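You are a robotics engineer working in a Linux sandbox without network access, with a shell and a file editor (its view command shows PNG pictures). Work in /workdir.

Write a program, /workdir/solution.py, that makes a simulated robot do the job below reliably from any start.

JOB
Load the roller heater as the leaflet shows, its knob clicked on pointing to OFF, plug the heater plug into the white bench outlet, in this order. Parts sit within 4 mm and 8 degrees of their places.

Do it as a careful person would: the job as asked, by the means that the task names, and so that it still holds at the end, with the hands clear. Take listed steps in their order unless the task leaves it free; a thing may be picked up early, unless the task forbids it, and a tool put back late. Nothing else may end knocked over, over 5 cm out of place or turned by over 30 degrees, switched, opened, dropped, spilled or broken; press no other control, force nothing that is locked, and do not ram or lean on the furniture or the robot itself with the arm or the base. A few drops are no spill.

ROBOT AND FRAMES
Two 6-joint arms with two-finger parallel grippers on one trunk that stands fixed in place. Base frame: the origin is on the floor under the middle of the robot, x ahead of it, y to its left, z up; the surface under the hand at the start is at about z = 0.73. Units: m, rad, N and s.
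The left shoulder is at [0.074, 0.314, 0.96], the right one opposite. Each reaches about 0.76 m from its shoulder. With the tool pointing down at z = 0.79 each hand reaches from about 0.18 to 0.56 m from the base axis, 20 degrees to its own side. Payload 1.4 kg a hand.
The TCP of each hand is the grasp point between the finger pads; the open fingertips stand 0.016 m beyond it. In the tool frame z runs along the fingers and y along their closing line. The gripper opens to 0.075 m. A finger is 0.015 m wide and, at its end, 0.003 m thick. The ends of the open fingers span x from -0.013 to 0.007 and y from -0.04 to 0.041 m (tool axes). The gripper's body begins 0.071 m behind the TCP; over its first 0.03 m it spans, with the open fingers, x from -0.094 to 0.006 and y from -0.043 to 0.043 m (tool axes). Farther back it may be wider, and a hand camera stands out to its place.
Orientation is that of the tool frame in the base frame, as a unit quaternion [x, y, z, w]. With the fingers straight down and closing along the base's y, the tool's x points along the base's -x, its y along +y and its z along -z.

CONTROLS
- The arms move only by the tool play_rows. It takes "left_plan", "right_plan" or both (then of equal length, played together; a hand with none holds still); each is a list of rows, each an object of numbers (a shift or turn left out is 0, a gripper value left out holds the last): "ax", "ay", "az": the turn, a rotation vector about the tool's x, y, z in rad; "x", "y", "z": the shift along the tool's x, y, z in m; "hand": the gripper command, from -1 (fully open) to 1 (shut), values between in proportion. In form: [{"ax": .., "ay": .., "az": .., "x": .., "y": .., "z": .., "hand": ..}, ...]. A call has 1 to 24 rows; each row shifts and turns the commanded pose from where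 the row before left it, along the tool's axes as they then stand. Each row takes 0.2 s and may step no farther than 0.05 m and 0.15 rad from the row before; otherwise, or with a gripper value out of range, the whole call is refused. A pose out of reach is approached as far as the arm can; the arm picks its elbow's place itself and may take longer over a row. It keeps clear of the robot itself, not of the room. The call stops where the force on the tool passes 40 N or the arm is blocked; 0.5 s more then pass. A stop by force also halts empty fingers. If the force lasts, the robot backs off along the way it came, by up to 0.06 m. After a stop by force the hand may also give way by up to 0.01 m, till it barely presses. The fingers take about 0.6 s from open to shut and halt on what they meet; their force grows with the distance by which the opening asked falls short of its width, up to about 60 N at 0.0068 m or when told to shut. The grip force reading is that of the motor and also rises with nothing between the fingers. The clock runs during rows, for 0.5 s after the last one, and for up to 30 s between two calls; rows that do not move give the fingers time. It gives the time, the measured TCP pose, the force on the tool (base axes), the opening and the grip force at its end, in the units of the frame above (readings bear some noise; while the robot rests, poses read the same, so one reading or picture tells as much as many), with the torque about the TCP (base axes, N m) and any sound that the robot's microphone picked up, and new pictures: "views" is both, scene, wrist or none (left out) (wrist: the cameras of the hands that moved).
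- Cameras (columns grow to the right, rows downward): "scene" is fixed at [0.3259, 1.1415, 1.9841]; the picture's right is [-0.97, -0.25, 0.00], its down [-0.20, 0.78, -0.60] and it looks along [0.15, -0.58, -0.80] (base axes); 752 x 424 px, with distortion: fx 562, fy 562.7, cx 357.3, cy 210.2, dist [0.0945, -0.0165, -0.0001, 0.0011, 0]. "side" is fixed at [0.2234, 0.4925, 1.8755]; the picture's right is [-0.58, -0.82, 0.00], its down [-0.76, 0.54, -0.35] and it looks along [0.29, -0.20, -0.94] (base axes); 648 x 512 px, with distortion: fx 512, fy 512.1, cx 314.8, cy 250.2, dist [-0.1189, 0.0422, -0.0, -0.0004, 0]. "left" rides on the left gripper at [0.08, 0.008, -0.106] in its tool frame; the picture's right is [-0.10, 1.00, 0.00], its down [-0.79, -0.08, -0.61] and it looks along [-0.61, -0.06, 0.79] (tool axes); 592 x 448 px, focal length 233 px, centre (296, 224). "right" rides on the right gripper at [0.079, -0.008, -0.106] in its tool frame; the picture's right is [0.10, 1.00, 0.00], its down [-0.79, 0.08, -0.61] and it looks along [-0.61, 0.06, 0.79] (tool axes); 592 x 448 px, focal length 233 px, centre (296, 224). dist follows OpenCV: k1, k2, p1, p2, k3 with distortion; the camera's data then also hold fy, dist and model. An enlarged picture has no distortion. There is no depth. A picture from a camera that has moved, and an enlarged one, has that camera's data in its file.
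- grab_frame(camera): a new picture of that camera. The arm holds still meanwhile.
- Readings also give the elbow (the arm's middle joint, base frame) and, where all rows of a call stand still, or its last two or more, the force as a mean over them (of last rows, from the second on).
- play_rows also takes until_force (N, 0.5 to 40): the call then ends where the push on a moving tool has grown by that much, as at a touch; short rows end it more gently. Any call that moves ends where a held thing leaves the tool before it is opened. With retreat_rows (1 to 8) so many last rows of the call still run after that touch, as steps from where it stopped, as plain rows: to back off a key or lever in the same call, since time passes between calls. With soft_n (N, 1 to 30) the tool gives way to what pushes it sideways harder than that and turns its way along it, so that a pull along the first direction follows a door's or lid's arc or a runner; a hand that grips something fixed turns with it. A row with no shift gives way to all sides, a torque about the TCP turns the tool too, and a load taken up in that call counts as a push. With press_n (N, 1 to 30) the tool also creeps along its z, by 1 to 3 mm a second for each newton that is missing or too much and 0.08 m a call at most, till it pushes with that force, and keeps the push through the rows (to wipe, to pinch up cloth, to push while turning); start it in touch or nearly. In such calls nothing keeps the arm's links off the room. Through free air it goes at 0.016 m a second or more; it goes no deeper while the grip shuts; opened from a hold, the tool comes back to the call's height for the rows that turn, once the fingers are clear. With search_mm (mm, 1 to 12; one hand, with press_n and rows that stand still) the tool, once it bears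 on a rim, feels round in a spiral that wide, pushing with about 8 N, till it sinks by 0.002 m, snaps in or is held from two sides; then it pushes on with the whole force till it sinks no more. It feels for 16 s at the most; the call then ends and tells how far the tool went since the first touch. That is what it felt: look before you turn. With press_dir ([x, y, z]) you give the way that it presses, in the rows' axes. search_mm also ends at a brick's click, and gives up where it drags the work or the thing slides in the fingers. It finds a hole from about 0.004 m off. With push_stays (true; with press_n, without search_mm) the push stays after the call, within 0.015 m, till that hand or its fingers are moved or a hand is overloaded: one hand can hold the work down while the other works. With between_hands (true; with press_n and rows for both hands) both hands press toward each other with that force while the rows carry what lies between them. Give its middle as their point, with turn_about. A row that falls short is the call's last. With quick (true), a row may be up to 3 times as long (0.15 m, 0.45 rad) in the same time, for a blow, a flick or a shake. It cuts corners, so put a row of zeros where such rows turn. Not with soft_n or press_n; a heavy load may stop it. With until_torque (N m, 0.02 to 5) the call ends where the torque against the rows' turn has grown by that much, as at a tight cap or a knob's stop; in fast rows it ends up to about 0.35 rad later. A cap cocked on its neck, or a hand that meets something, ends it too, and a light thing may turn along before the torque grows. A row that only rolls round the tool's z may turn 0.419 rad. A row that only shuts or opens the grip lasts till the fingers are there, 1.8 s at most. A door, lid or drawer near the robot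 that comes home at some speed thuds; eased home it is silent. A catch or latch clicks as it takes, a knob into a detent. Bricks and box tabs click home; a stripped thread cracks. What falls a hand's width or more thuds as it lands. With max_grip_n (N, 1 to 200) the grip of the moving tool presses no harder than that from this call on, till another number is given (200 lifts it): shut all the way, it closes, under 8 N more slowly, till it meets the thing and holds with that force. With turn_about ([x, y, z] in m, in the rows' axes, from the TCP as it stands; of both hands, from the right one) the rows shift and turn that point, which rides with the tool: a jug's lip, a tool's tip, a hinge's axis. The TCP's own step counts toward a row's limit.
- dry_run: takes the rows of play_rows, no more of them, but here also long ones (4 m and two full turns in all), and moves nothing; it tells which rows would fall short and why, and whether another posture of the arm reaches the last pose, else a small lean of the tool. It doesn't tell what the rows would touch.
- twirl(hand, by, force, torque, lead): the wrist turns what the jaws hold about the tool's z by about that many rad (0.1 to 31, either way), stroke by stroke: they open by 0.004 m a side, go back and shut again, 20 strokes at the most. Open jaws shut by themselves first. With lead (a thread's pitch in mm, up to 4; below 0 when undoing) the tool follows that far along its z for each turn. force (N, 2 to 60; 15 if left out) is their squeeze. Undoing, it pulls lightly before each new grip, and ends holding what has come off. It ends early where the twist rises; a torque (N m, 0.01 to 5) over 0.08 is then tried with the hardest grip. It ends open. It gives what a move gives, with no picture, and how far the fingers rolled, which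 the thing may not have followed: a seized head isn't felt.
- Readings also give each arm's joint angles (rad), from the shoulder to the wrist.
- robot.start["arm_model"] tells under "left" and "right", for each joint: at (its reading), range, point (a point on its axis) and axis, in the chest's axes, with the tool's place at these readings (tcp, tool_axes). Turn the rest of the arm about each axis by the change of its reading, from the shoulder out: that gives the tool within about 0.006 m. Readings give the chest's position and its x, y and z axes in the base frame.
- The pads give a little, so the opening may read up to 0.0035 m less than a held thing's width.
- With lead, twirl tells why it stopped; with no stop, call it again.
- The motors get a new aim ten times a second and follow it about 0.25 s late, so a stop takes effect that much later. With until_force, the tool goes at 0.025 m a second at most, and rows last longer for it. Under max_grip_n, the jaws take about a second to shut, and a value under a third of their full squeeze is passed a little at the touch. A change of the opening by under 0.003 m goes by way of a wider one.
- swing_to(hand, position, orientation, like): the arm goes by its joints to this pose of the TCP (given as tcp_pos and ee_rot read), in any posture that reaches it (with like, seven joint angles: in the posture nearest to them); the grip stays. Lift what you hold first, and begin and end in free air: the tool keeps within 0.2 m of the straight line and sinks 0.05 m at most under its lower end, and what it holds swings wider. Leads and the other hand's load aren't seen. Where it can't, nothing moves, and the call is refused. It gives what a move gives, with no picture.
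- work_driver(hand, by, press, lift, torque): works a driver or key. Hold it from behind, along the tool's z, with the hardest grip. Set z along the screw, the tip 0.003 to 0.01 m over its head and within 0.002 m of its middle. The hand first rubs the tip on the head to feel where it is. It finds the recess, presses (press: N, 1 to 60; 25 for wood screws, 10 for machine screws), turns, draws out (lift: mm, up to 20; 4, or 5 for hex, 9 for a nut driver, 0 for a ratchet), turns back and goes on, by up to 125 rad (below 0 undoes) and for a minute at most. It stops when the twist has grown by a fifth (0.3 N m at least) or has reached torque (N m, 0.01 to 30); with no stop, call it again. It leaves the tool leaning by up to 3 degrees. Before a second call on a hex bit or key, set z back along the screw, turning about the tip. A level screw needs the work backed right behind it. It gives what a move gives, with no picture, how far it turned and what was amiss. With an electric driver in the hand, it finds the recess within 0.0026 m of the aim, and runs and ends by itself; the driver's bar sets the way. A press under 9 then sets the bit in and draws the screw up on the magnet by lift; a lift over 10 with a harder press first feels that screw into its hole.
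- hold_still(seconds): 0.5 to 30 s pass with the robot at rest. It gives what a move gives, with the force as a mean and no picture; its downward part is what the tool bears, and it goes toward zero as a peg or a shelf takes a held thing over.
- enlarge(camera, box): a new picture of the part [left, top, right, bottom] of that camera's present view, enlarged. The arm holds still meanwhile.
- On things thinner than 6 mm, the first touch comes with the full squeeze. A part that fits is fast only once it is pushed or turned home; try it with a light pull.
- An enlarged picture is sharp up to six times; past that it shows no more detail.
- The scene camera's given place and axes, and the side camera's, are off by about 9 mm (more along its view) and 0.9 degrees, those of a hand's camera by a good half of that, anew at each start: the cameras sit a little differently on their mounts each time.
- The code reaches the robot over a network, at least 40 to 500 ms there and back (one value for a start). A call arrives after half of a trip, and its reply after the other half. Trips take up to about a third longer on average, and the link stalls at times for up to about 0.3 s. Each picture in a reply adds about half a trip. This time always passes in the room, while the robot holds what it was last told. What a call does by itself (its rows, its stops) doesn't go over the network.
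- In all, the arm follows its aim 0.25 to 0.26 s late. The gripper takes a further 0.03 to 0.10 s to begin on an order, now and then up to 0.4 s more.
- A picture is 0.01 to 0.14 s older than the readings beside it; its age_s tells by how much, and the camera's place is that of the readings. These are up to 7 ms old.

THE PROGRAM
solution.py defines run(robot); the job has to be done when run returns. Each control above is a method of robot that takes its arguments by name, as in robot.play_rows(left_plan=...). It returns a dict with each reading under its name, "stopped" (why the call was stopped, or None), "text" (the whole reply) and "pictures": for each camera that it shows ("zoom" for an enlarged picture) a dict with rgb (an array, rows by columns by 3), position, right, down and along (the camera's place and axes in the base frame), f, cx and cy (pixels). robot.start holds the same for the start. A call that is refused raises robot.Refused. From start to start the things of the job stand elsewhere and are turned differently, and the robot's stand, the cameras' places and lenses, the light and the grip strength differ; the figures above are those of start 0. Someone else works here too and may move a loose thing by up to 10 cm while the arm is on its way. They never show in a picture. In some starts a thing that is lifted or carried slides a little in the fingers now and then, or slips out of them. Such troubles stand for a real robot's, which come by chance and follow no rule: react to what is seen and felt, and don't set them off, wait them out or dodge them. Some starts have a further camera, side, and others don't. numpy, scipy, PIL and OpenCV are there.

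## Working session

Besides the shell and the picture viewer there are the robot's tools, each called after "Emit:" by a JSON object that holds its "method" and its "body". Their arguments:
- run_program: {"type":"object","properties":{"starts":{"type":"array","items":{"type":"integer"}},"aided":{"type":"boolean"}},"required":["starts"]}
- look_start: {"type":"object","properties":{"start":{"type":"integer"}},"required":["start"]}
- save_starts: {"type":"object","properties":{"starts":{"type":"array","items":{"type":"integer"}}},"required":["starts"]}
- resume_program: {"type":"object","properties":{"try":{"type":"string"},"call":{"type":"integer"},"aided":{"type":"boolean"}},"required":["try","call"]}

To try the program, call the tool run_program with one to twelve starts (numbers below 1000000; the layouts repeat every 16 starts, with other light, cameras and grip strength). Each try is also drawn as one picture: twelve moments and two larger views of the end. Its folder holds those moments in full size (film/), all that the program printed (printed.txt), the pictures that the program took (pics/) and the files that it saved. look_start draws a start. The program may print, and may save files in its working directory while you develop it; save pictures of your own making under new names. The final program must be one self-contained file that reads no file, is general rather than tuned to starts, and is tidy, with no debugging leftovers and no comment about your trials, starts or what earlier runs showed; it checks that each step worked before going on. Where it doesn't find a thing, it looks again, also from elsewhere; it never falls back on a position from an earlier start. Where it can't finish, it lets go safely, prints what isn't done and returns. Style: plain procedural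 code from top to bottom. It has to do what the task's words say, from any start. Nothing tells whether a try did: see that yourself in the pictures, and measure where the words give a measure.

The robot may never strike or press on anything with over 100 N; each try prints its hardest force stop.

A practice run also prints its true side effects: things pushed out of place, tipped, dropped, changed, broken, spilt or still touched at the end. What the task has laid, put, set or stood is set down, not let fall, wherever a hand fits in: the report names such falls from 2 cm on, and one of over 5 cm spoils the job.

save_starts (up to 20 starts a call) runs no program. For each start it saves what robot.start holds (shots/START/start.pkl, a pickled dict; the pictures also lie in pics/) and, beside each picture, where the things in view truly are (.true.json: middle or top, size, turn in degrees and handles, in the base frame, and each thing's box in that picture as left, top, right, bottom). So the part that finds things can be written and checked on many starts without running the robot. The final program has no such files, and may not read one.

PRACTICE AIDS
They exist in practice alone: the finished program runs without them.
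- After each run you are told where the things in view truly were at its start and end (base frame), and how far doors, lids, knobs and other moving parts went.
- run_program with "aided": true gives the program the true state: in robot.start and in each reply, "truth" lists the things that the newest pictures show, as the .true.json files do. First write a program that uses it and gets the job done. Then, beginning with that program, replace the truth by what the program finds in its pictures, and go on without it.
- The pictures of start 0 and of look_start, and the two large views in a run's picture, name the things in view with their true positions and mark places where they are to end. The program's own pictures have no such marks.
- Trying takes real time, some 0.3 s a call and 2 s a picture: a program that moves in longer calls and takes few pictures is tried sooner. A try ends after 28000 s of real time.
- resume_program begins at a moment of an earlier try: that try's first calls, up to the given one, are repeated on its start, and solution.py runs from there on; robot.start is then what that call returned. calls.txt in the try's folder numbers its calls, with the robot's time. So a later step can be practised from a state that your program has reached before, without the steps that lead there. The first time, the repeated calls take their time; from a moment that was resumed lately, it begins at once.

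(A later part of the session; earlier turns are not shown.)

```bash
cd /workdir; ls; wc -l src/*; cat src/10_base* src/20_arm* src/25_shapes*
```

```text
H.pkl
build.py
cal.pkl
cal2.pkl
dev.py
devlib.py
ex
harness.py
hm.py
kin.py
mont.py
old
pics
runs
shots
solution.py
src
start0
sub.py
t1.py
t2.py
t3.py
t4.py
t5.py
t6.py
t7.py
tmp
truth.pkl
vis.py
   92 src/10_base.py
   91 src/20_arm.py
   97 src/25_shapes.py
  292 src/30_vision.py
  214 src/35_move.py
  119 src/40_calib.py
  155 src/42_find.py
   90 src/44_things.py
  108 src/45_survey.py
   65 src/55_plan.py
 1323 total
"""Load the roller heater as its leaflet shows and plug it into the bench outlet.

The arms' readings are several millimetres and degrees off, so both arms are first calibrated by looking at
the heater with their hand cameras. Everything else is found in hand-camera pictures too: first roughly, by
colour in a picture laid flat on a level plane, then exactly, by fitting the edges of a simple model.
Poses are 4 x 4 matrices in the base frame; lengths are in metres and angles in radians.
"""
import cv2
import numpy as np
from scipy.spatial.transform import Rotation

AXES = np.eye(3)
UP = AXES[2]
DEGREE = np.pi / 180
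BENCH_Z = 0.73

ARMS = {}     # per hand: commanded pose, latest readings, calibration and what it carries
WORLD = {}    # what has been found: the heater, the outlet and the loose things


# ---------------------------------------------------------------- geometry

def unit(v):
    v = np.asarray(v, float)
    return v / np.maximum(np.linalg.norm(v, axis=-1, keepdims=True), 1e-12)


def wrapped(angle):
    return (angle + np.pi) % (2 * np.pi) - np.pi


def pose_at(place=(0, 0, 0), turn=(0, 0, 0)):
    pose = np.eye(4)
    pose[:3, :3] = cv2.Rodrigues(np.array(turn, float))[0]
    pose[:3, 3] = place
    return pose


def inverse(pose):
    return np.linalg.inv(pose)


def carried(pose, points):
    """Points given in the frame of one or many poses, in the outer frame."""
    return np.asarray(points, float) @ np.swapaxes(pose[..., :3, :3], -1, -2) + (
        pose[..., None, :3, 3] if np.ndim(points) > 1 else pose[..., :3, 3])


def shifted(pose, shift):
    result = np.array(pose)
    result[..., :3, 3] += shift
    return result


def nudged(pose, change):
    """The pose shifted by change[:3] and turned about its own origin by change[3:], in base axes."""
    result = pose_at(pose[:3, 3] + change[:3], change[3:])
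    result[:3, :3] = result[:3, :3] @ pose[:3, :3]
    return result


def change_to(goal, pose):
    """The change that nudges pose to goal; works on many poses at once."""
    turn = goal[..., :3, :3] @ np.swapaxes(pose[..., :3, :3], -1, -2)
    return np.concatenate([goal[..., :3, 3] - pose[..., :3, 3], Rotation.from_matrix(turn).as_rotvec()], -1)


def yaw_of(pose):
    return np.arctan2(pose[1, 0], pose[0, 0])


def tool_pose(place, heading, pitch, roll=0.0):
    """Fingers down, leaning by pitch toward heading; the hand camera then stands on the far side from it."""
    angles = np.stack(np.broadcast_arrays(heading, np.pi - np.asarray(pitch), roll), -1)
    pose = np.zeros(angles.shape[:-1] + (4, 4))
    pose[..., :3, :3] = Rotation.from_euler("ZYZ", angles).as_matrix()
    pose[..., :3, 3] = place
    pose[..., 3, 3] = 1
    return pose


def combinations(*choices):
    return [grid.ravel() for grid in np.meshgrid(*choices, indexing="ij")]


def straight(start, goal, step=0.03, turn_step=0.1):
    """Poses along the straight way to goal, without the start."""
    change = change_to(goal, start)
    count = int(np.ceil(max(np.linalg.norm(change[:3]) / step, np.linalg.norm(change[3:]) / turn_step, 1e-3)))
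    return np.array([nudged(start, change * (k + 1) / count) for k in range(count)])


# ---------------------------------------------------------------- the arms' kinematics

SHOULDER = {"left": np.array([0.06, 0.3, 0.96]), "right": np.array([0.06, -0.3, 0.96])}
SHOULDER_OUT, UPPER_ARM, FOREARM, FOREARM_BEND, WRIST_LINK = 0.02, 0.264, 0.25224, 0.2402, 0.074
TOOL_LENGTH, TOOL_SIDE = 0.1663, 0.044
JOINT_LOW = np.array([-1.45, -1.40, 0.25, -1.45, -1.45, -1.96])
JOINT_HIGH = np.array([1.45, 1.95, 2.75, 1.45, 1.45, 1.96])
LINK_WEIGHTS = np.array([11.8, 9.8, 4.4, 3.9, 6.9])


def chain(hand, joints):
    """The tool's pose and the torque of gravity about each joint, for one or many sets of joint angles."""
    swing, lift, elbow, nod, side, roll = (joints[..., k, None] for k in range(6))
    out = np.cos(swing) * [1, 0, 0] + np.sin(swing) * [0, 1, 0]
    across = np.cos(swing) * [0, 1, 0] - np.sin(swing) * [1, 0, 0]
    fore = elbow - lift - np.pi / 2
    wrist = np.cos(fore - nod) * out + np.sin(fore - nod) * UP
    normal = np.sin(fore - nod) * out - np.cos(fore - nod) * UP
    z = np.cos(side) * wrist + np.sin(side) * across
    sideways = np.cos(side) * across - np.sin(side) * wrist
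    x = np.cos(roll) * normal + np.sin(roll) * sideways
    y = np.cos(roll) * sideways - np.sin(roll) * normal
    at_lift = SHOULDER[hand] + SHOULDER_OUT * out
    at_elbow = at_lift + UPPER_ARM * (np.sin(lift) * out + np.cos(lift) * UP)
    at_nod = at_elbow + FOREARM * (np.cos(fore + FOREARM_BEND) * out + np.sin(fore + FOREARM_BEND) * UP)
    at_side = at_nod + WRIST_LINK * wrist
    tcp = at_side + TOOL_LENGTH * z + TOOL_SIDE * x
    pose = np.zeros(joints.shape[:-1] + (4, 4))
    pose[..., :3, :] = np.stack([x, y, z, tcp], -1)
    pose[..., 3, 3] = 1
    centres = [(at_lift + at_elbow) / 2, (at_elbow + at_nod) / 2, (at_nod + at_side) / 2, at_side + 0.04 * z,
               at_side + 0.07 * z]
    hinges = [(at_lift, across), (at_elbow, -across), (at_nod, across), (at_side, -normal), (at_side, z)]
    torques = np.zeros(joints.shape)
    for k, (place, axis) in enumerate(hinges):
        lever = sum(weight * (centre - place) for weight, centre in zip(LINK_WEIGHTS[k:], centres[k:]))
        torques[..., k + 1] = lever[..., 0] * axis[..., 1] - lever[..., 1] * axis[..., 0]
    return pose, torques


def joints_for(hand, pose):
    """Joint angles for one or many tool poses; beyond reach, those of the stretched arm."""
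    x, z = pose[..., :3, 0], pose[..., :3, 2]
    wrist = pose[..., :3, 3] - TOOL_LENGTH * z - TOOL_SIDE * x - SHOULDER[hand]
    swing = np.arctan2(wrist[..., 1], wrist[..., 0])
    x_out, z_out = (v[..., 0] * np.cos(swing) + v[..., 1] * np.sin(swing) for v in (x, z))
    x_across, z_across = (v[..., 1] * np.cos(swing) - v[..., 0] * np.sin(swing) for v in (x, z))
    side = np.arcsin(np.clip(z_across, -1, 1))
    slope = np.arctan2(z[..., 2], z_out)
    roll = np.arctan2(x_across / np.maximum(np.cos(side), 1e-6), x_out * np.sin(slope) - x[..., 2] * np.cos(slope))
    out = np.hypot(wrist[..., 0], wrist[..., 1]) - SHOULDER_OUT - WRIST_LINK * np.cos(slope)
    height = wrist[..., 2] - WRIST_LINK * np.sin(slope)
    span = np.clip(np.hypot(out, height), 0.02, UPPER_ARM + FOREARM - 1e-9)
    lift = np.pi / 2 - np.arctan2(height, out) - np.arccos(
        (UPPER_ARM ** 2 + span ** 2 - FOREARM ** 2) / (2 * UPPER_ARM * span))
    elbow = np.arccos((UPPER_ARM ** 2 + FOREARM ** 2 - span ** 2) / (2 * UPPER_ARM * FOREARM)) - FOREARM_BEND
    return np.stack([swing, lift, elbow, wrapped(elbow - lift - np.pi / 2 - slope), side, roll], -1)


def joint_errors(hand, joints, errors):
    """True less read joint angles: a fixed offset and a sag under the arm's own weight."""
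    return errors[:6] + errors[6:12] * chain(hand, joints)[1]


def true_pose(hand, read, errors=None):
    joints = joints_for(hand, read)
    return chain(hand, joints + joint_errors(hand, joints, ARMS[hand]["errors"] if errors is None else errors))[0]


def read_joints(hand, pose):
    """What the joints read when the tool truly has this pose."""
    joints = joints_for(hand, pose)
    return joints - joint_errors(hand, joints, ARMS[hand]["errors"])


def joint_room(hand, pose):
    """How far the joint nearest to its limit is from it; below zero for a pose out of reach."""
    joints = read_joints(hand, pose)
    stretched = joints_for(hand, pose)[..., 2] > np.pi - FOREARM_BEND - 0.01
    return np.where(stretched, -1.0, np.minimum(joints - JOINT_LOW, JOINT_HIGH - joints).min(-1))


def tool_of(hand):
    """The tool's true pose now."""
    return true_pose(hand, ARMS[hand]["read"])


def azimuth(hand, place):
    return np.arctan2(place[1] - SHOULDER[hand][1], place[0] - SHOULDER[hand][0])


# ---------------------------------------------------------------- shapes

# Sections of a finger: height along the tool's z, the x of its back edge, its thickness.
FINGER = [(0.016, -0.005, 0.003), (-0.003, -0.018, 0.005), (-0.058, -0.07, 0.026)]
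FINGERTIP = (0.005, 0.0016, 0.016)

# The heater's frame: on the bench under the middle of the dark plate, x to the back row, y away from the knob.
PLATE_X, PLATE_Y, PLATE_Z = 0.0799, 0.1109, 0.04
BODY_X, BODY_Y, BODY_Z, BAND_Z = 0.092, (-0.188, 0.122), 0.0362, 0.0216
WELL, WELL_RADIUS = (0.045, -0.151), 0.0205
SHAFT, SHAFT_TOP = (-0.045, -0.151), 0.048
PEG_TOP = 0.0895
LEAFLET = (0.08, 0.23, 0, BENCH_Z + 0.3, (0.29, 0.2))    # the room that is kept free for its stand
ROWS = {"large": {"x": 0.049, "count": 4, "pitch": 0.055, "peg": 0.0115, "tip": 0.0089},
        "medium": {"x": -0.005, "count": 4, "pitch": 0.055, "peg": 0.0085, "tip": 0.006},
        "small": {"x": -0.052, "count": 5, "pitch": 0.043, "peg": 0.006, "tip": 0.0035}}
PEGS = [(kind, row["x"], (k - (row["count"] - 1) / 2) * row["pitch"])
        for kind, row in ROWS.items() for k in range(row["count"])]


def heater_edges(eye):
    plate = rectangle(-PLATE_X, PLATE_X, -PLATE_Y, PLATE_Y, PLATE_Z, 0.006, (24, 16), 1)
    plate[facing(plate, eye), 2] = BODY_Z
    body = rectangle(-BODY_X, BODY_X, *BODY_Y, BODY_Z, 0.015, (28, 16), -1)
    body[facing(body, eye), 2] = BAND_Z
    rows = [plate, body, ring([*WELL, BODY_Z], WELL_RADIUS, 16, 1)]
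    for kind, x, y in PEGS:
        rows += [flanks(x, y, ROWS[kind]["peg"], PLATE_Z + 0.012, PEG_TOP - 0.008, eye, 4),
                 ring([x, y, PEG_TOP], ROWS[kind]["tip"], 10)]
    rows = np.vstack(rows)
    pegs = [(x, y, ROWS[kind]["peg"], PLATE_Z, PEG_TOP) for kind, x, y in PEGS]
    return rows[~behind_posts(rows[:, :3], eye, pegs)]


# Round things, each in a frame at the middle of its foot: radius and height.
ROUND = {"large": (0.0187, 0.062), "medium": (0.0148, 0.062), "small": (0.0118, 0.062),
         "pot": (0.02, 0.044), "knob": (0.015, 0.018)}
POINTER = (0.001, 0.014, 0.0015)


def round_edges(kind, eye):
    radius, height = ROUND[kind]
    top, foot = ring([0, 0, height - 0.0007], radius - 0.0001, 28), ring([0, 0, 0.0003], radius - 0.0001, 28)
    rows = [top[facing(top, eye) == (eye[2] < height)], foot[facing(foot, eye) == (eye[2] > 0)]]
    if kind in ROWS:
        rows.append(flanks(0, 0, radius - 0.0011, 0.008, height - 0.008, eye, 12))
    else:
        rows.append(flanks(0, 0, radius, 0.002, height - 0.002, eye, 8))
    if eye[2] > height + 0.01:
        if kind == "knob":
            rows.append(rectangle(*POINTER[:2], -POINTER[2], POINTER[2], height, 0.0005, (2, 10), -1))
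        else:
            rows.append(ring([0, 0, height], 0.0166, 32, -1) if kind == "pot" else ring([0, 0, height], 0.004, 10, -1))
    return np.vstack(rows)


# The cover's frame is at the middle of its foot, with y along the handle: half sizes of the box and the handle.
COVER, HANDLE = (0.0838, 0.1146, 0.0402), (0.0075, 0.0348, 0.009)
HANDLE_Z = 2 * COVER[2] + HANDLE[2]


def cover_edges(eye):
    return np.vstack([box_outline((0, 0, COVER[2]), COVER, 0.0045, eye, (16, 20, 8)),
                      box_outline((0, 0, HANDLE_Z), HANDLE, 0.003, eye, (4, 14, 4))])


# The frames of the outlet and the plug meet when it is plugged in: z out of the outlet, x toward the round pin.
OUTLET_Z, OUTLET_PLATE, OUTLET_BASE, OUTLET_RING = 0.036, 0.04, 0.06, 0.025
ROUND_PIN, BLADES = (0.0079, 0.0), [(-0.004, -0.00635), (-0.004, 0.00635)]
PLUG = (0.0137, 0.0125, 0.0149)    # half sizes of the body
PIN_LENGTH, BLADE_LENGTH = 0.021, 0.016


def outlet_edges(eye):
    return np.vstack([ring([0, 0, 0], OUTLET_RING, 32, 1), ring([*ROUND_PIN, 0], 0.0028, 12, 1),
                      box_outline((0, 0, -0.004), (OUTLET_PLATE, OUTLET_PLATE, 0.004), 0.002, eye, (10, 10, 1))] +
                     [rectangle(x - 0.0038, x + 0.0038, y - 0.0013, y + 0.0013, 0, 0.0002, (1, 5), 1)
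                      for x, y in BLADES])


def plug_edges(eye):
    body = box_outline((0, 0, PLUG[2]), PLUG, 0.0029, eye, (10, 10, 10), 1)
    pins = np.vstack([flanks(*ROUND_PIN, 0.0024, 0.002 - PIN_LENGTH, -0.001, eye, 8)] +
                     [box_outline((*blade, -BLADE_LENGTH / 2), (0.0033, 0.0007, BLADE_LENGTH / 2), 0.0002, eye, (2, 0, 4))
                      for blade in BLADES])
    sight = np.linspace(0, 0.04, 20)[:, None, None] * unit(eye - pins[:, :3]) + pins[:, :3]
    return np.vstack([body, pins[~(np.abs(sight - (0, 0, PLUG[2])) < PLUG).all(2).any(0)]])


COUNTS = {"large": 4, "medium": 4, "small": 5, "pot": 1, "knob": 1, "cover": 1, "outlet": 1, "plug": 1}


def model_of(kind):
    return {"cover": cover_edges, "outlet": outlet_edges, "plug": plug_edges}.get(
        kind, lambda eye: round_edges(kind, eye))
```

```bash
cd /workdir; cat src/30_vision* src/35_move*
```

```text
# ---------------------------------------------------------------- pictures

def project(view, points):
    """Pixel positions of points; those behind the camera land far outside the picture."""
    local = (np.asarray(points) - view["pose"][:3, 3]) @ view["pose"][:3, :3]
    pixels = local[..., :2] / np.maximum(local[..., 2:], 1e-3) * view["f"] + view["centre"]
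    return np.where(local[..., 2:] > 1e-3, np.clip(pixels, -5000, 5000), -5000)


def ray(view, pixel):
    return unit(view["pose"][:3, :3] @ np.r_[(np.asarray(pixel) - view["centre"]) / view["f"], 1])


def sample(image, pixels, outside=None):
    flat = np.asarray(pixels, np.float32).reshape(-1, 2)
    grid = np.concatenate([flat, np.zeros((-len(flat) % 1024, 2), np.float32)]).reshape(-1, 1024, 2)
    border = cv2.BORDER_REPLICATE if outside is None else cv2.BORDER_CONSTANT
    values = cv2.remap(image, grid, None, cv2.INTER_LINEAR, borderMode=border, borderValue=(outside or 0,) * 3)
    return values.reshape((-1,) + image.shape[2:])[:len(flat)].reshape(np.shape(pixels)[:-1] + image.shape[2:])


def in_sight(view, points):
    """Which points lie in the picture and not behind the hand."""
    return sample(view["mask"], project(view, points), outside=255) == 0


def mask_off(view, points):
    """Mark the picture as hidden behind the convex body with these corners."""
    cv2.fillConvexPoly(view["mask"], cv2.convexHull(project(view, points).astype(np.int32)), 255)


def view_from(hand, picture, read, gap):
    """A hand camera's picture with the camera's true pose, and the hand masked off."""
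    tool = true_pose(hand, read)
    view = {"hand": hand, "read": read, "tool": tool, "f": picture["f"],
            "centre": np.array([picture["cx"], picture["cy"]]) - 0.5,
            "pose": tool @ camera_mount(hand, ARMS[hand]["errors"]),
            "image": cv2.GaussianBlur(picture["rgb"].astype(np.float32), (0, 0), 0.7),
            "mask": np.pad(np.zeros(np.array(picture["rgb"].shape[:2]) - 6, np.uint8), 3, constant_values=255)}
    for sign in (-1, 1):
        for part in (FINGER[:2], FINGER[1:]):
            mask_off(view, carried(tool, [(x, sign * (gap / 2 + y), z + 0.0015) for z, back, thick in part
                                          for x in (back, 0.0075) for y in (-0.0015, thick + 0.0015)]))
    wide = max(gap / 2 + 0.03, 0.048)
    mask_off(view, carried(tool, np.transpose(combinations((-0.094, 0.008), (-wide, wide), (-0.055, -0.1)))))
    return view


def camera_mount(hand, errors):
    return ARMS[hand]["mount"] @ pose_at(errors[12:15], errors[15:18])


def given_pose(picture):
    axes = Rotation.from_matrix(np.transpose([picture["right"], picture["down"], picture["along"]]))
    return pose_at(picture["position"], axes.as_rotvec())


def look(robot, hand, around=None, radius=0.06):
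    """A new picture of the hand's camera with the arm at rest, enlarged on a place if one is given."""
    arm = ARMS[hand]
    whole, box = np.array(arm["picture size"]), None
    if around is not None:
        local = carried(inverse(tool_of(hand) @ camera_mount(hand, arm["errors"])), around)
        depth = max(local[2], 0.03)
        zoom = min(whole[1] / (2 * arm["f"] * radius / depth), 6)
        size = np.round(whole / zoom)
        corner = np.round(np.clip(local[:2] / depth * arm["f"] + (whole - size) / 2, 0, whole - size))
        box = [int(v) for v in (*corner, *(corner + size))] if zoom > 1.15 else None
    for _ in range(3):
        reply = robot.enlarge(camera=hand, box=box) if box else robot.grab_frame(camera=hand)
        picture = reply["pictures"]["zoom" if box else hand]
        crept = np.linalg.norm(picture["position"] - (arm["raw"] @ arm["mount"])[:3, 3])
        if crept < 0.002:
            break
        note("crept", crept)  #DBG
        take_readings(robot.hold_still(seconds=0.5))
    return view_from(hand, picture, arm["read"], arm["gap"])


def recalibrated(view):
    """An earlier picture with the camera's pose by the present calibration."""
    tool = true_pose(view["hand"], view["read"])
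    return dict(view, tool=tool, pose=tool @ camera_mount(view["hand"], ARMS[view["hand"]]["errors"]))


def level_grid(low, high, z, cell):
    """Points of a level plane, in rows along x and columns along y."""
    xs, ys = np.arange(low[0], high[0], cell), np.arange(low[1], high[1], cell)
    return np.stack(np.broadcast_arrays(xs[:, None], ys[None, :], z), -1)


def laid_flat(view, grid):
    """The picture's colours at the points of a grid, and where the grid is in sight."""
    pixels = project(view, grid)
    return sample(view["image"], pixels), sample(view["mask"], pixels, outside=255) == 0


def disc(radius, cell, hole=-1.0):
    """A filter that averages over a disc or a ring."""
    span = np.arange(-int(radius / cell) - 1, int(radius / cell) + 2) * cell
    distance = np.hypot(span[:, None], span[None, :])
    weights = np.clip((radius - distance) / cell + 0.5, 0, 1) * np.clip((distance - hole) / cell + 0.5, 0, 1)
    return (weights / weights.sum()).astype(np.float32)


def averaged(image, kernel):
    return cv2.filter2D(image.astype(np.float32), -1, kernel, borderType=cv2.BORDER_CONSTANT)


def peaks(score, least, apart):
    """Cells of the highest scores, at least so many cells apart, best first."""
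    score = np.array(score, np.float32)
    found = []
    while score.max() > least and len(found) < 30:
        cell = np.unravel_index(score.argmax(), score.shape)
        found.append(cell)
        cv2.circle(score, (int(cell[1]), int(cell[0])), int(apart), -1e9, -1)
    return found


# ---------------------------------------------------------------- fitting a model's edges to pictures
# A model is a function of the eye's place that gives the edges seen from there, one row for each sample:
# point, direction along the edge, outward direction, and +1 if it is brighter outside, -1 if darker, else 0.

def edges(points, along, outward, contrast=0):
    points = np.atleast_2d(points)
    return np.hstack([points, np.broadcast_to(along, points.shape), np.broadcast_to(outward, points.shape),
                      np.full((len(points), 1), contrast)])


def line(start, end, outward, count, contrast=0):
    start, end = np.array(start, float), np.array(end, float)
    points = start + (end - start) * ((np.arange(count) + 0.5) / count)[:, None]
    return edges(points, unit(end - start), np.array(outward, float), contrast)


def ring(centre, radius, count, contrast=0):
    angles = (np.arange(count) + 0.5) * 2 * np.pi / count
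    outward = np.stack([np.cos(angles), np.sin(angles), 0 * angles], 1)
    return edges(centre + radius * outward, outward[:, [1, 0, 2]] * [-1, 1, 0], outward, contrast)


def rectangle(x0, x1, y0, y1, z, corner, counts, contrast=0):
    return np.vstack([line([x, y0 + corner, z], [x, y1 - corner, z], [sign, 0, 0], counts[0], contrast)
                      for x, sign in ((x0, -1), (x1, 1))] +
                     [line([x0 + corner, y, z], [x1 - corner, y, z], [0, sign, 0], counts[1], contrast)
                      for y, sign in ((y0, -1), (y1, 1))])


def flanks(x, y, radius, z0, z1, eye, count, contrast=0):
    """The two outlines of an upright cylinder."""
    toward = np.arctan2(eye[1] - y, eye[0] - x)
    spread = np.arccos(min(radius / max(np.hypot(eye[0] - x, eye[1] - y), 1e-6), 1))
    sides = [np.array([np.cos(angle), np.sin(angle), 0]) for angle in (toward - spread, toward + spread)]
    return np.vstack([line(radius * side + [x, y, z0], radius * side + [x, y, z1], side, count, contrast)
                      for side in sides])


def box_outline(centre, half, rounding, eye, count, contrast=0):
    """The outline of a box with rounded edges."""
    inner, rows = np.array(half) - rounding, [np.zeros((0, 10))]
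    for along, a, b in ((0, 1, 2), (1, 2, 0), (2, 0, 1)):
        for signs in ((-1, -1), (-1, 1), (1, -1), (1, 1)):
            middle = np.array(centre, float)
            middle[[a, b]] += inner[[a, b]] * signs
            sight = eye - middle
            spread = np.arccos(min(rounding / max(np.hypot(sight[a], sight[b]), 1e-6), 1))
            for angle in np.arctan2(sight[b], sight[a]) + np.array([-spread, spread]):
                if np.cos(angle) * signs[0] > 0 and np.sin(angle) * signs[1] > 0:
                    outward, end = np.cos(angle) * AXES[a] + np.sin(angle) * AXES[b], inner[along] * AXES[along]
                    start = middle + rounding * outward
                    rows.append(line(start - end, start + end, outward, count[along], contrast))
    return np.vstack(rows)


def facing(rows, eye):
    return ((eye - rows[:, :3]) * rows[:, 6:9]).sum(1) > 0


def behind_posts(points, eye, posts):
    """Which points are hidden by upright cylinders (x, y, radius, foot, top) that they are no part of."""
    if len(posts) == 0:
        return np.zeros(len(points), bool)
    x, y, radius, foot, top = np.asarray(posts, float).T
    dx, dy, dz = (eye - points).T[:, :, None]
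    px, py, pz = points[:, 0, None] - x, points[:, 1, None] - y, points[:, 2, None]
    a, b, squared = dx * dx + dy * dy + 1e-12, px * dx + py * dy, px * px + py * py
    root = np.sqrt(np.maximum(b * b - a * (squared - (radius + 0.0005) ** 2), 0))
    dz = np.where(np.abs(dz) < 1e-6, 1e-6, dz)
    at_foot, at_top = (foot - pz) / dz, (top + 0.0005 - pz) / dz
    enters = np.maximum(np.maximum((-b - root) / a, np.minimum(at_foot, at_top)), 0)
    leaves = np.minimum(np.minimum((-b + root) / a, np.maximum(at_foot, at_top)), 1)
    own = (squared < (radius + 0.0015) ** 2) & (pz > foot - 0.001) & (pz < top + 0.001)
    own &= (squared > (radius - 0.0015) ** 2) | (pz > top - 0.001)
    return ((leaves > enters) & ~own).any(1)


def edges_in(view, model, pose, posts=()):
    """A model's visible edges: their rows, pixels and outward normals in the picture."""
    eye = view["pose"][:3, 3]
    rows = model(carried(inverse(pose), eye))
    points = carried(pose, rows[:, :3])
    seen = in_sight(view, points) & ~behind_posts(points, eye, posts)
    rows, points = rows[seen], points[seen]
    pixels = project(view, points)
    along, outward = (project(view, points + 1e-4 * rows[:, k:k + 3] @ pose[:3, :3].T) - pixels for k in (3, 6))
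    normals = unit(along[:, ::-1] * [-1, 1])
    return rows, pixels, normals * np.where((outward * normals).sum(1) < 0, -1, 1)[:, None]


def nearest_edges(view, pixels, normals, contrast, reach):
    """Along each normal: how many pixels away the best edge within reach lies, and its strength."""
    steps = np.arange(-int(2 * reach) - 3, int(2 * reach) + 4) / 2
    across = pixels[:, None] + normals[:, None] * steps[None, :, None]
    along = normals[:, None, ::-1] * [-1, 1]
    colours = sum(sample(view["image"], across + k * along) for k in (-1.2, 0, 1.2)) / 3
    slope, steps = (colours[:, 3:] - colours[:, :-3]) / 1.5, (steps[3:] + steps[:-3]) / 2
    strength = np.where(contrast[:, None] * slope.sum(2) < 0, 0, np.linalg.norm(slope, axis=2) / 3 ** 0.5)
    peak = (strength[:, 1:-1] >= strength[:, 2:]) & (strength[:, 1:-1] > strength[:, :-2])
    nearness = np.exp(-0.5 * (steps[1:-1] / (0.7 * reach)) ** 2)
    best = (np.sqrt(np.minimum(strength[:, 1:-1], 40)) * peak * nearness).argmax(1) + 1
    row = np.arange(len(pixels))
    before, top, after = (strength[row, best + k] for k in (-1, 0, 1))
    fraction = np.clip(0.5 * (before - after) / np.minimum(before - 2 * top + after, -1e-6), -1, 1)
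    return steps[best] + fraction / 2, top * peak[row, best - 1]


def fit_edges(views, model, pose, spread, reaches=(8, 5, 3, 2, 1.5), posts=(), axes=AXES, faint=2.0):
    """Move a model, by about spread at most along and about the axes, till its edges lie on those in the pictures.

    Gives the pose, the share of the visible edges that were met, and the information matrix of the pose.
    """
    weight = np.kron(np.eye(2), axes) / np.asarray(spread, float)
    start, prior = pose, weight @ weight.T
    for reach in reaches:
        matches = []
        for view in views:
            rows, pixels, normals = edges_in(view, model, pose, posts)
            if len(rows) >= 6:
                away, strength = nearest_edges(view, pixels, normals, rows[:, 9], reach)
                matches.append((view, rows[:, :3], pixels + normals * away[:, None], normals,
                                np.clip((strength - faint) / (3 * faint), 0, 1)))
        if not matches:
            return start, 0.0, prior
        trust = np.concatenate([match[4] for match in matches])
        for sharpness in (2.5, 3.0, 3.5, 4.0):
            slopes, misses = [], []
            for view, local, targets, normals, _ in matches:
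                points = carried(pose, local)
                pixels = project(view, points)
                camera = view["pose"][:3, :3]
                depth = (points - view["pose"][:3, 3]) @ camera[:, 2]
                slope = np.c_[normals * view["f"], -((pixels - view["centre"]) * normals).sum(1)] @ camera.T
                slope /= depth[:, None]
                slopes.append(np.hstack([slope, np.cross(points - pose[:3, 3], slope)]))
                misses.append(((targets - pixels) * normals).sum(1))
            slopes, misses = np.vstack(slopes), np.concatenate(misses)
            scale = max(0.5, reach / sharpness)
            weights = trust / (1 + (misses / scale) ** 2) ** 2 / (2 * scale) ** 2
            information = slopes.T @ (slopes * weights[:, None]) + prior
            pose = nudged(pose, np.linalg.solve(information,
                                                slopes.T @ (weights * misses) - prior @ change_to(pose, start)))
    return pose, float(((np.abs(misses) < 0.8) & (trust > 0)).mean()), information


def swung_onto_edges(view, model, pose, span, rolls=(0.0,), posts=()):
    """Coarse search: swing the model about the camera, by up to span pixels, onto the picture's edges."""
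    soft = cv2.GaussianBlur(view["image"], (0, 0), 1.4)
    gradient = np.dstack([cv2.Sobel(soft, cv2.CV_32F, 1, 0), cv2.Sobel(soft, cv2.CV_32F, 0, 1)]) / 24
    gradient = np.pad(gradient, ((span, span), (span, span), (0, 0)))
    steps = np.arange(0, 2 * span + 1, 2)
    eye = pose_at(view["pose"][:3, 3])
    best, best_score = pose, -1
    for roll in rolls:
        rolled = eye @ pose_at(turn=roll * unit(pose[:3, 3] - eye[:3, 3])) @ inverse(eye) @ pose
        rows, pixels, normals = edges_in(view, model, rolled, posts)
        if len(rows) < 6:
            continue
        score = np.zeros((len(steps), len(steps)))
        for (column, row), (nx, ny), contrast in zip(np.round(pixels).astype(int), normals, rows[:, 9]):
            patch = gradient[row:row + 2 * span + 1:2, column:column + 2 * span + 1:2]
            across, along = patch[..., :3] * nx + patch[..., 3:] * ny, patch[..., 3:] * nx - patch[..., :3] * ny
            strength = np.maximum((np.abs(across) - np.abs(along)).sum(2), 0)
            score += strength / (strength + 6) * (contrast * across.sum(2) >= 0) / len(rows)
        if score.max() > best_score:
            row, column = np.unravel_index(score.argmax(), score.shape)
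            middle = pixels.mean(0)
            swing = np.cross(ray(view, middle), ray(view, middle + steps[[column, row]] - span))
            best, best_score = eye @ pose_at(turn=swing) @ inverse(eye) @ rolled, score.max()
    return best


# ---------------------------------------------------------------- moving

OPEN_GAP = 0.075
SWING_PLAY = 0.0018    # backlash of the first joint, which no weight takes up
UNEXPLORED = [(0.6, 0.3, 0, 0.5, 0.9, 0, BENCH_Z + 0.105)]    # an obstacle as high as anything on the bench


def take_readings(reply):
    for hand, arm in ARMS.items():
        arm["raw"] = pose_at(reply[hand + "_tcp_pos"], Rotation.from_quat(reply[hand + "_ee_rot"]).as_rotvec())
        joints = joints_for(hand, arm["raw"])
        arm["swing"] = np.clip(arm.get("swing", joints[0]), joints[0] - SWING_PLAY, joints[0] + SWING_PLAY)
        arm["read"] = chain(hand, np.r_[arm["swing"], joints[1:]])[0]
        arm["gap"] = reply[hand + "_finger_gap"]
        arm["force"] = np.array(reply[hand + "_wrist_force"])


def begin(start):
    WORLD.clear()
    WORLD.update(heater=pose_at((1, 0, BENCH_Z)), things=[], unexplored=UNEXPLORED)
    for hand in SHOULDER:
        ARMS[hand] = {"errors": USUAL_ERRORS, "fingertips": [], "sightings": [], "lag": np.zeros(6), "load": None,
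                      "bench colour": np.array([90.0, 130.0, 120.0])}
    take_readings(start)
    for hand, arm in ARMS.items():
        picture = start["pictures"][hand]
        arm["mount"] = inverse(arm["raw"]) @ given_pose(picture)
        arm["picture size"], arm["f"] = picture["rgb"].shape[1::-1], picture["f"]
        arm["command"] = arm["read"]


def play(robot, hand, commands, gap=None, **options):
    """Take the commanded pose through these poses, one a row. Gives the last reply."""
    arm = ARMS[hand]
    rows = []
    for command in commands:
        step = inverse(arm["command"]) @ command
        values = np.r_[step[:3, 3], Rotation.from_matrix(step[:3, :3]).as_rotvec()]
        rows.append(dict(zip(("x", "y", "z", "ax", "ay", "az"), values.tolist())))
        arm["command"] = command
    if gap is not None:
        rows[0]["hand"] = float(np.clip(1 - 2 * gap / OPEN_GAP, -1, 1))
    for first in range(0, len(rows), 24):
        reply = robot.play_rows(**{hand + "_plan": rows[first:first + 24]}, **options)
        take_readings(reply)
        astray = np.linalg.norm(arm["read"][:3, 3] - commands[min(first + 24, len(rows)) - 1][:3, 3]) > 0.025
        if reply["stopped"] or astray or {"press_n", "soft_n"} & set(options):
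            arm["command"], arm["lag"] = arm["read"], np.zeros(6)
            note("resync", hand, reply["stopped"], astray, arm["force"])  #DBG
            break
    return reply


def follow(robot, hand, stretches, speed=0.2, gap=None, **options):
    """Follow stretches of true tool poses, easing into and out of each. Gives the last reply."""
    arm = ARMS[hand]
    commands = [arm["command"]]
    for stretch in stretches:
        aims = [nudged(pose, arm["lag"]) for pose in chain(hand, read_joints(hand, stretch))[0]]
        poses = np.array([commands[-1]] + aims)
        changes = change_to(poses[1:], poses[:-1])
        lengths = np.max([np.linalg.norm(changes[:, :3], axis=1), np.linalg.norm(changes[:, 3:], axis=1) / 3.2,
                          np.abs(np.diff(joints_for(hand, poses), axis=0)).max(1) / 5], 0)
        marks = np.r_[0, np.cumsum(lengths + 1e-9)]
        count = int(np.ceil(1.45 * marks[-1] / (0.2 * speed)))
        time = np.arange(1, count + 1) / count
        for mark in marks[-1] * (0.25 * time + 0.75 * np.sin(time * np.pi / 2) ** 2) * (1 - 1e-9):
            k = min(np.searchsorted(marks, mark), len(changes)) - 1
            commands.append(nudged(poses[k], changes[k] * (mark - marks[k]) / (marks[k + 1] - marks[k])))
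    return play(robot, hand, commands[1:] + commands[-1:], gap, **options)


def move(robot, hand, goal, speed=0.12, gap=None, **options):
    """Go straight to a true pose. Tells whether nothing stopped the move."""
    return not follow(robot, hand, [goal[None]], speed, gap, **options)["stopped"]


def settle(robot, hand, goal, tolerance=0.0008, back=0.008 * UP, tries=3):
    """Come to rest at a pose in spite of the joints' friction, by coming in anew with a corrected aim."""
    if not move(robot, hand, goal, 0.08):
        return False
    for attempt in range(tries + 1):
        miss = change_to(goal, tool_of(hand))
        along = miss[:3] @ unit(back)
        ARMS[hand]["lag"] = ARMS[hand]["lag"] + miss
        note("settle", hand, attempt, miss * 1e3)  #DBG
        if attempt == tries or (np.linalg.norm(miss[:3] - along * unit(back)) < tolerance and abs(along) < 0.004):
            break
        if follow(robot, hand, [shifted(goal, back)[None], goal[None]], 0.05)["stopped"]:
            return False
    return True


def set_gap(robot, hand, gap):
    play(robot, hand, [ARMS[hand]["command"]], gap)


def grip(robot, hand, force):
    """Shut the fingers and give the width that they hold."""
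    play(robot, hand, [ARMS[hand]["command"]] * 2, 0.0, max_grip_n=force)
    return ARMS[hand]["gap"]


# ---------------------------------------------------------------- keeping clear of things
# An obstacle is an upright block with round corners: x, y, yaw, half length, half width, corner radius, top.

def hand_points(hand, gap):
    """Points on the surface of the hand and its camera, in the tool's frame."""
    heights, backs, thicknesses = np.array(FINGER[::-1]).T
    points = []
    for z in (0.016, 0.009, 0.001, -0.009, -0.02, -0.032, -0.045, -0.058):
        back, thick = np.interp(z, heights, backs), np.interp(z, heights, thicknesses)
        points += [(x, sign * (gap / 2 + y), z) for x in np.linspace(back, 0.006, 2 + int((0.006 - back) / 0.014))
                   for y in (0, thick) for sign in (-1, 1)]
    for z, wide in ((-0.068, max(gap / 2 + 0.028, 0.044)), (-0.09, 0.044)):
        points += [(x, y, z) for x in (-0.094, 0.007) for y in np.linspace(-wide, wide, 9)]
        points += [(x, y, z) for x in np.linspace(-0.08, -0.008, 5) for y in (-wide, wide)]
    points += [(0.03 * np.cos(a) - TOOL_SIDE, 0.03 * np.sin(a), z) for a in np.arange(8) * np.pi / 4
               for z in (-0.12, -0.16, -0.2)]
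    mount = ARMS[hand]["mount"]
    camera = carried(mount, np.transpose(combinations((-0.011, 0, 0.011), (-0.011, 0.011), (-0.022, 0))))
    rod = np.linspace((-0.01, 0, -0.125), camera.mean(0), 9)
    return np.vstack([points, camera, rod + (0, 0, 0.005)])


def distances(points, obstacles):
    """For each point, how far it is from the nearest obstacle or the bench; below zero inside one."""
    points = np.asarray(points, np.float32)
    result = points[..., 2] - BENCH_Z
    low, high = points.reshape(-1, 3).min(0), points.reshape(-1, 3).max(0)
    for x, y, yaw, length, width, radius, top in np.asarray(obstacles).tolist():
        size = length + width + radius + 0.03
        if top < low[2] - 0.03 or not (low[0] - size < x < high[0] + size and low[1] - size < y < high[1] + size):
            continue
        near = points[..., 2] < top + 0.03
        dx, dy, dz = (points[near] - np.float32([x, y, top])).T
        a = np.abs(dx * np.cos(yaw) + dy * np.sin(yaw)) - length
        b = np.abs(dy * np.cos(yaw) - dx * np.sin(yaw)) - width
        side = np.hypot(np.maximum(a, 0), np.maximum(b, 0)) + np.minimum(np.maximum(a, b), 0) - radius
        away = np.hypot(np.maximum(side, 0), np.maximum(dz, 0)) + np.minimum(np.maximum(side, dz), 0)
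        result[near] = np.minimum(result[near], away)
    return np.minimum(result, 0.03)


def clearance(poses, points, obstacles):
    return distances(carried(poses, points), obstacles).min(-1)


def block(pose, length, width, radius, top, centre=(0, 0)):
    return (*carried(pose, (*centre, 0))[:2], yaw_of(pose), length, width, radius, top)


def heater_blocks():
    heater = WORLD["heater"]
    body = block(heater, BODY_X - 0.015, (BODY_Y[1] - BODY_Y[0]) / 2 - 0.015, 0.015, heater[2, 3] + BODY_Z,
                 (0, sum(BODY_Y) / 2))
    return [body, block(heater, PLATE_X, PLATE_Y, 0, heater[2, 3] + PLATE_Z)] + [
        block(heater, 0, 0, ROWS[kind]["peg"], heater[2, 3] + PEG_TOP, (x, y)) for kind, x, y in PEGS]


def obstacles(but=None):
    """The heater, the leaflet behind it and all things that are not in a hand, but this one."""
    found = heater_blocks() + [block(WORLD["heater"], *LEAFLET)] + WORLD["unexplored"]
    for thing in WORLD["things"]:
        if thing is not but and thing["state"] != "held":
            found += blocks_of(thing)
    return found


def raised(hand, pose, level):
    """The pose lifted to a level, and drawn in toward the shoulder as far as that takes."""
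    inward = unit((SHOULDER[hand] - pose[:3, 3]) * [1, 1, 0])
    if level <= pose[2, 3]:
        return pose
    trials = np.array([shifted(pose, (level - pose[2, 3]) * UP + draw * inward) for draw in np.arange(0, 0.1, 0.004)])
    return trials[(joint_room(hand, trials) > min(joint_room(hand, pose), 0) - 1e-6).argmax()]


def way_between(hand, start, goal, gap, margin=0.02):
    """Stretches up, over and down that keep the hand and its load clear of everything, or None."""
    load = ARMS[hand]["load"]
    points = np.vstack([hand_points(hand, gap)] + ([] if load is None else [carried(load["offset"], points_of(load["kind"]))]))
    blocks = obstacles()
    for needed in (margin, margin / 2):
        for level in np.arange(min(start[2, 3], goal[2, 3]), max(start[2, 3], goal[2, 3]) + 0.2, 0.015):
            top, over = raised(hand, start, level), raised(hand, goal, level)
            ends = joints_for(hand, np.array([top, over]))
            count = 3 + int(np.abs(ends[1] - ends[0]).max() / 0.04)
            arc = chain(hand, np.linspace(*ends, count))[0]
            if joint_room(hand, arc).min() > -0.06 and clearance(arc, points, blocks).min() >= needed:
                return [top[None]] * (top is not start) + [arc[1:]] + [goal[None]] * (over is not goal)
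    return None


def travel(robot, hand, goal, gap=None, speed=0.2):
    """Go to a true pose by a clear way. Tells whether the tool got there."""
    way = way_between(hand, tool_of(hand), goal, max(ARMS[hand]["gap"], gap or 0))
    if way is None:
        note("no way", hand, goal[:3, 3])  #DBG
        return False
    ARMS[hand]["lag"] = np.zeros(6)
    return not follow(robot, hand, way, speed, gap)["stopped"]


def park(robot, hand):
    side = 1 if hand == "left" else -1
    goal = tool_pose((0.25, 0.52 * side, 0.98), 0.5 * side, 0.0)
    return np.linalg.norm((goal - tool_of(hand))[:3, 3]) < 0.03 or travel(robot, hand, goal)


def other(hand):
    return "right" if hand == "left" else "left"
```

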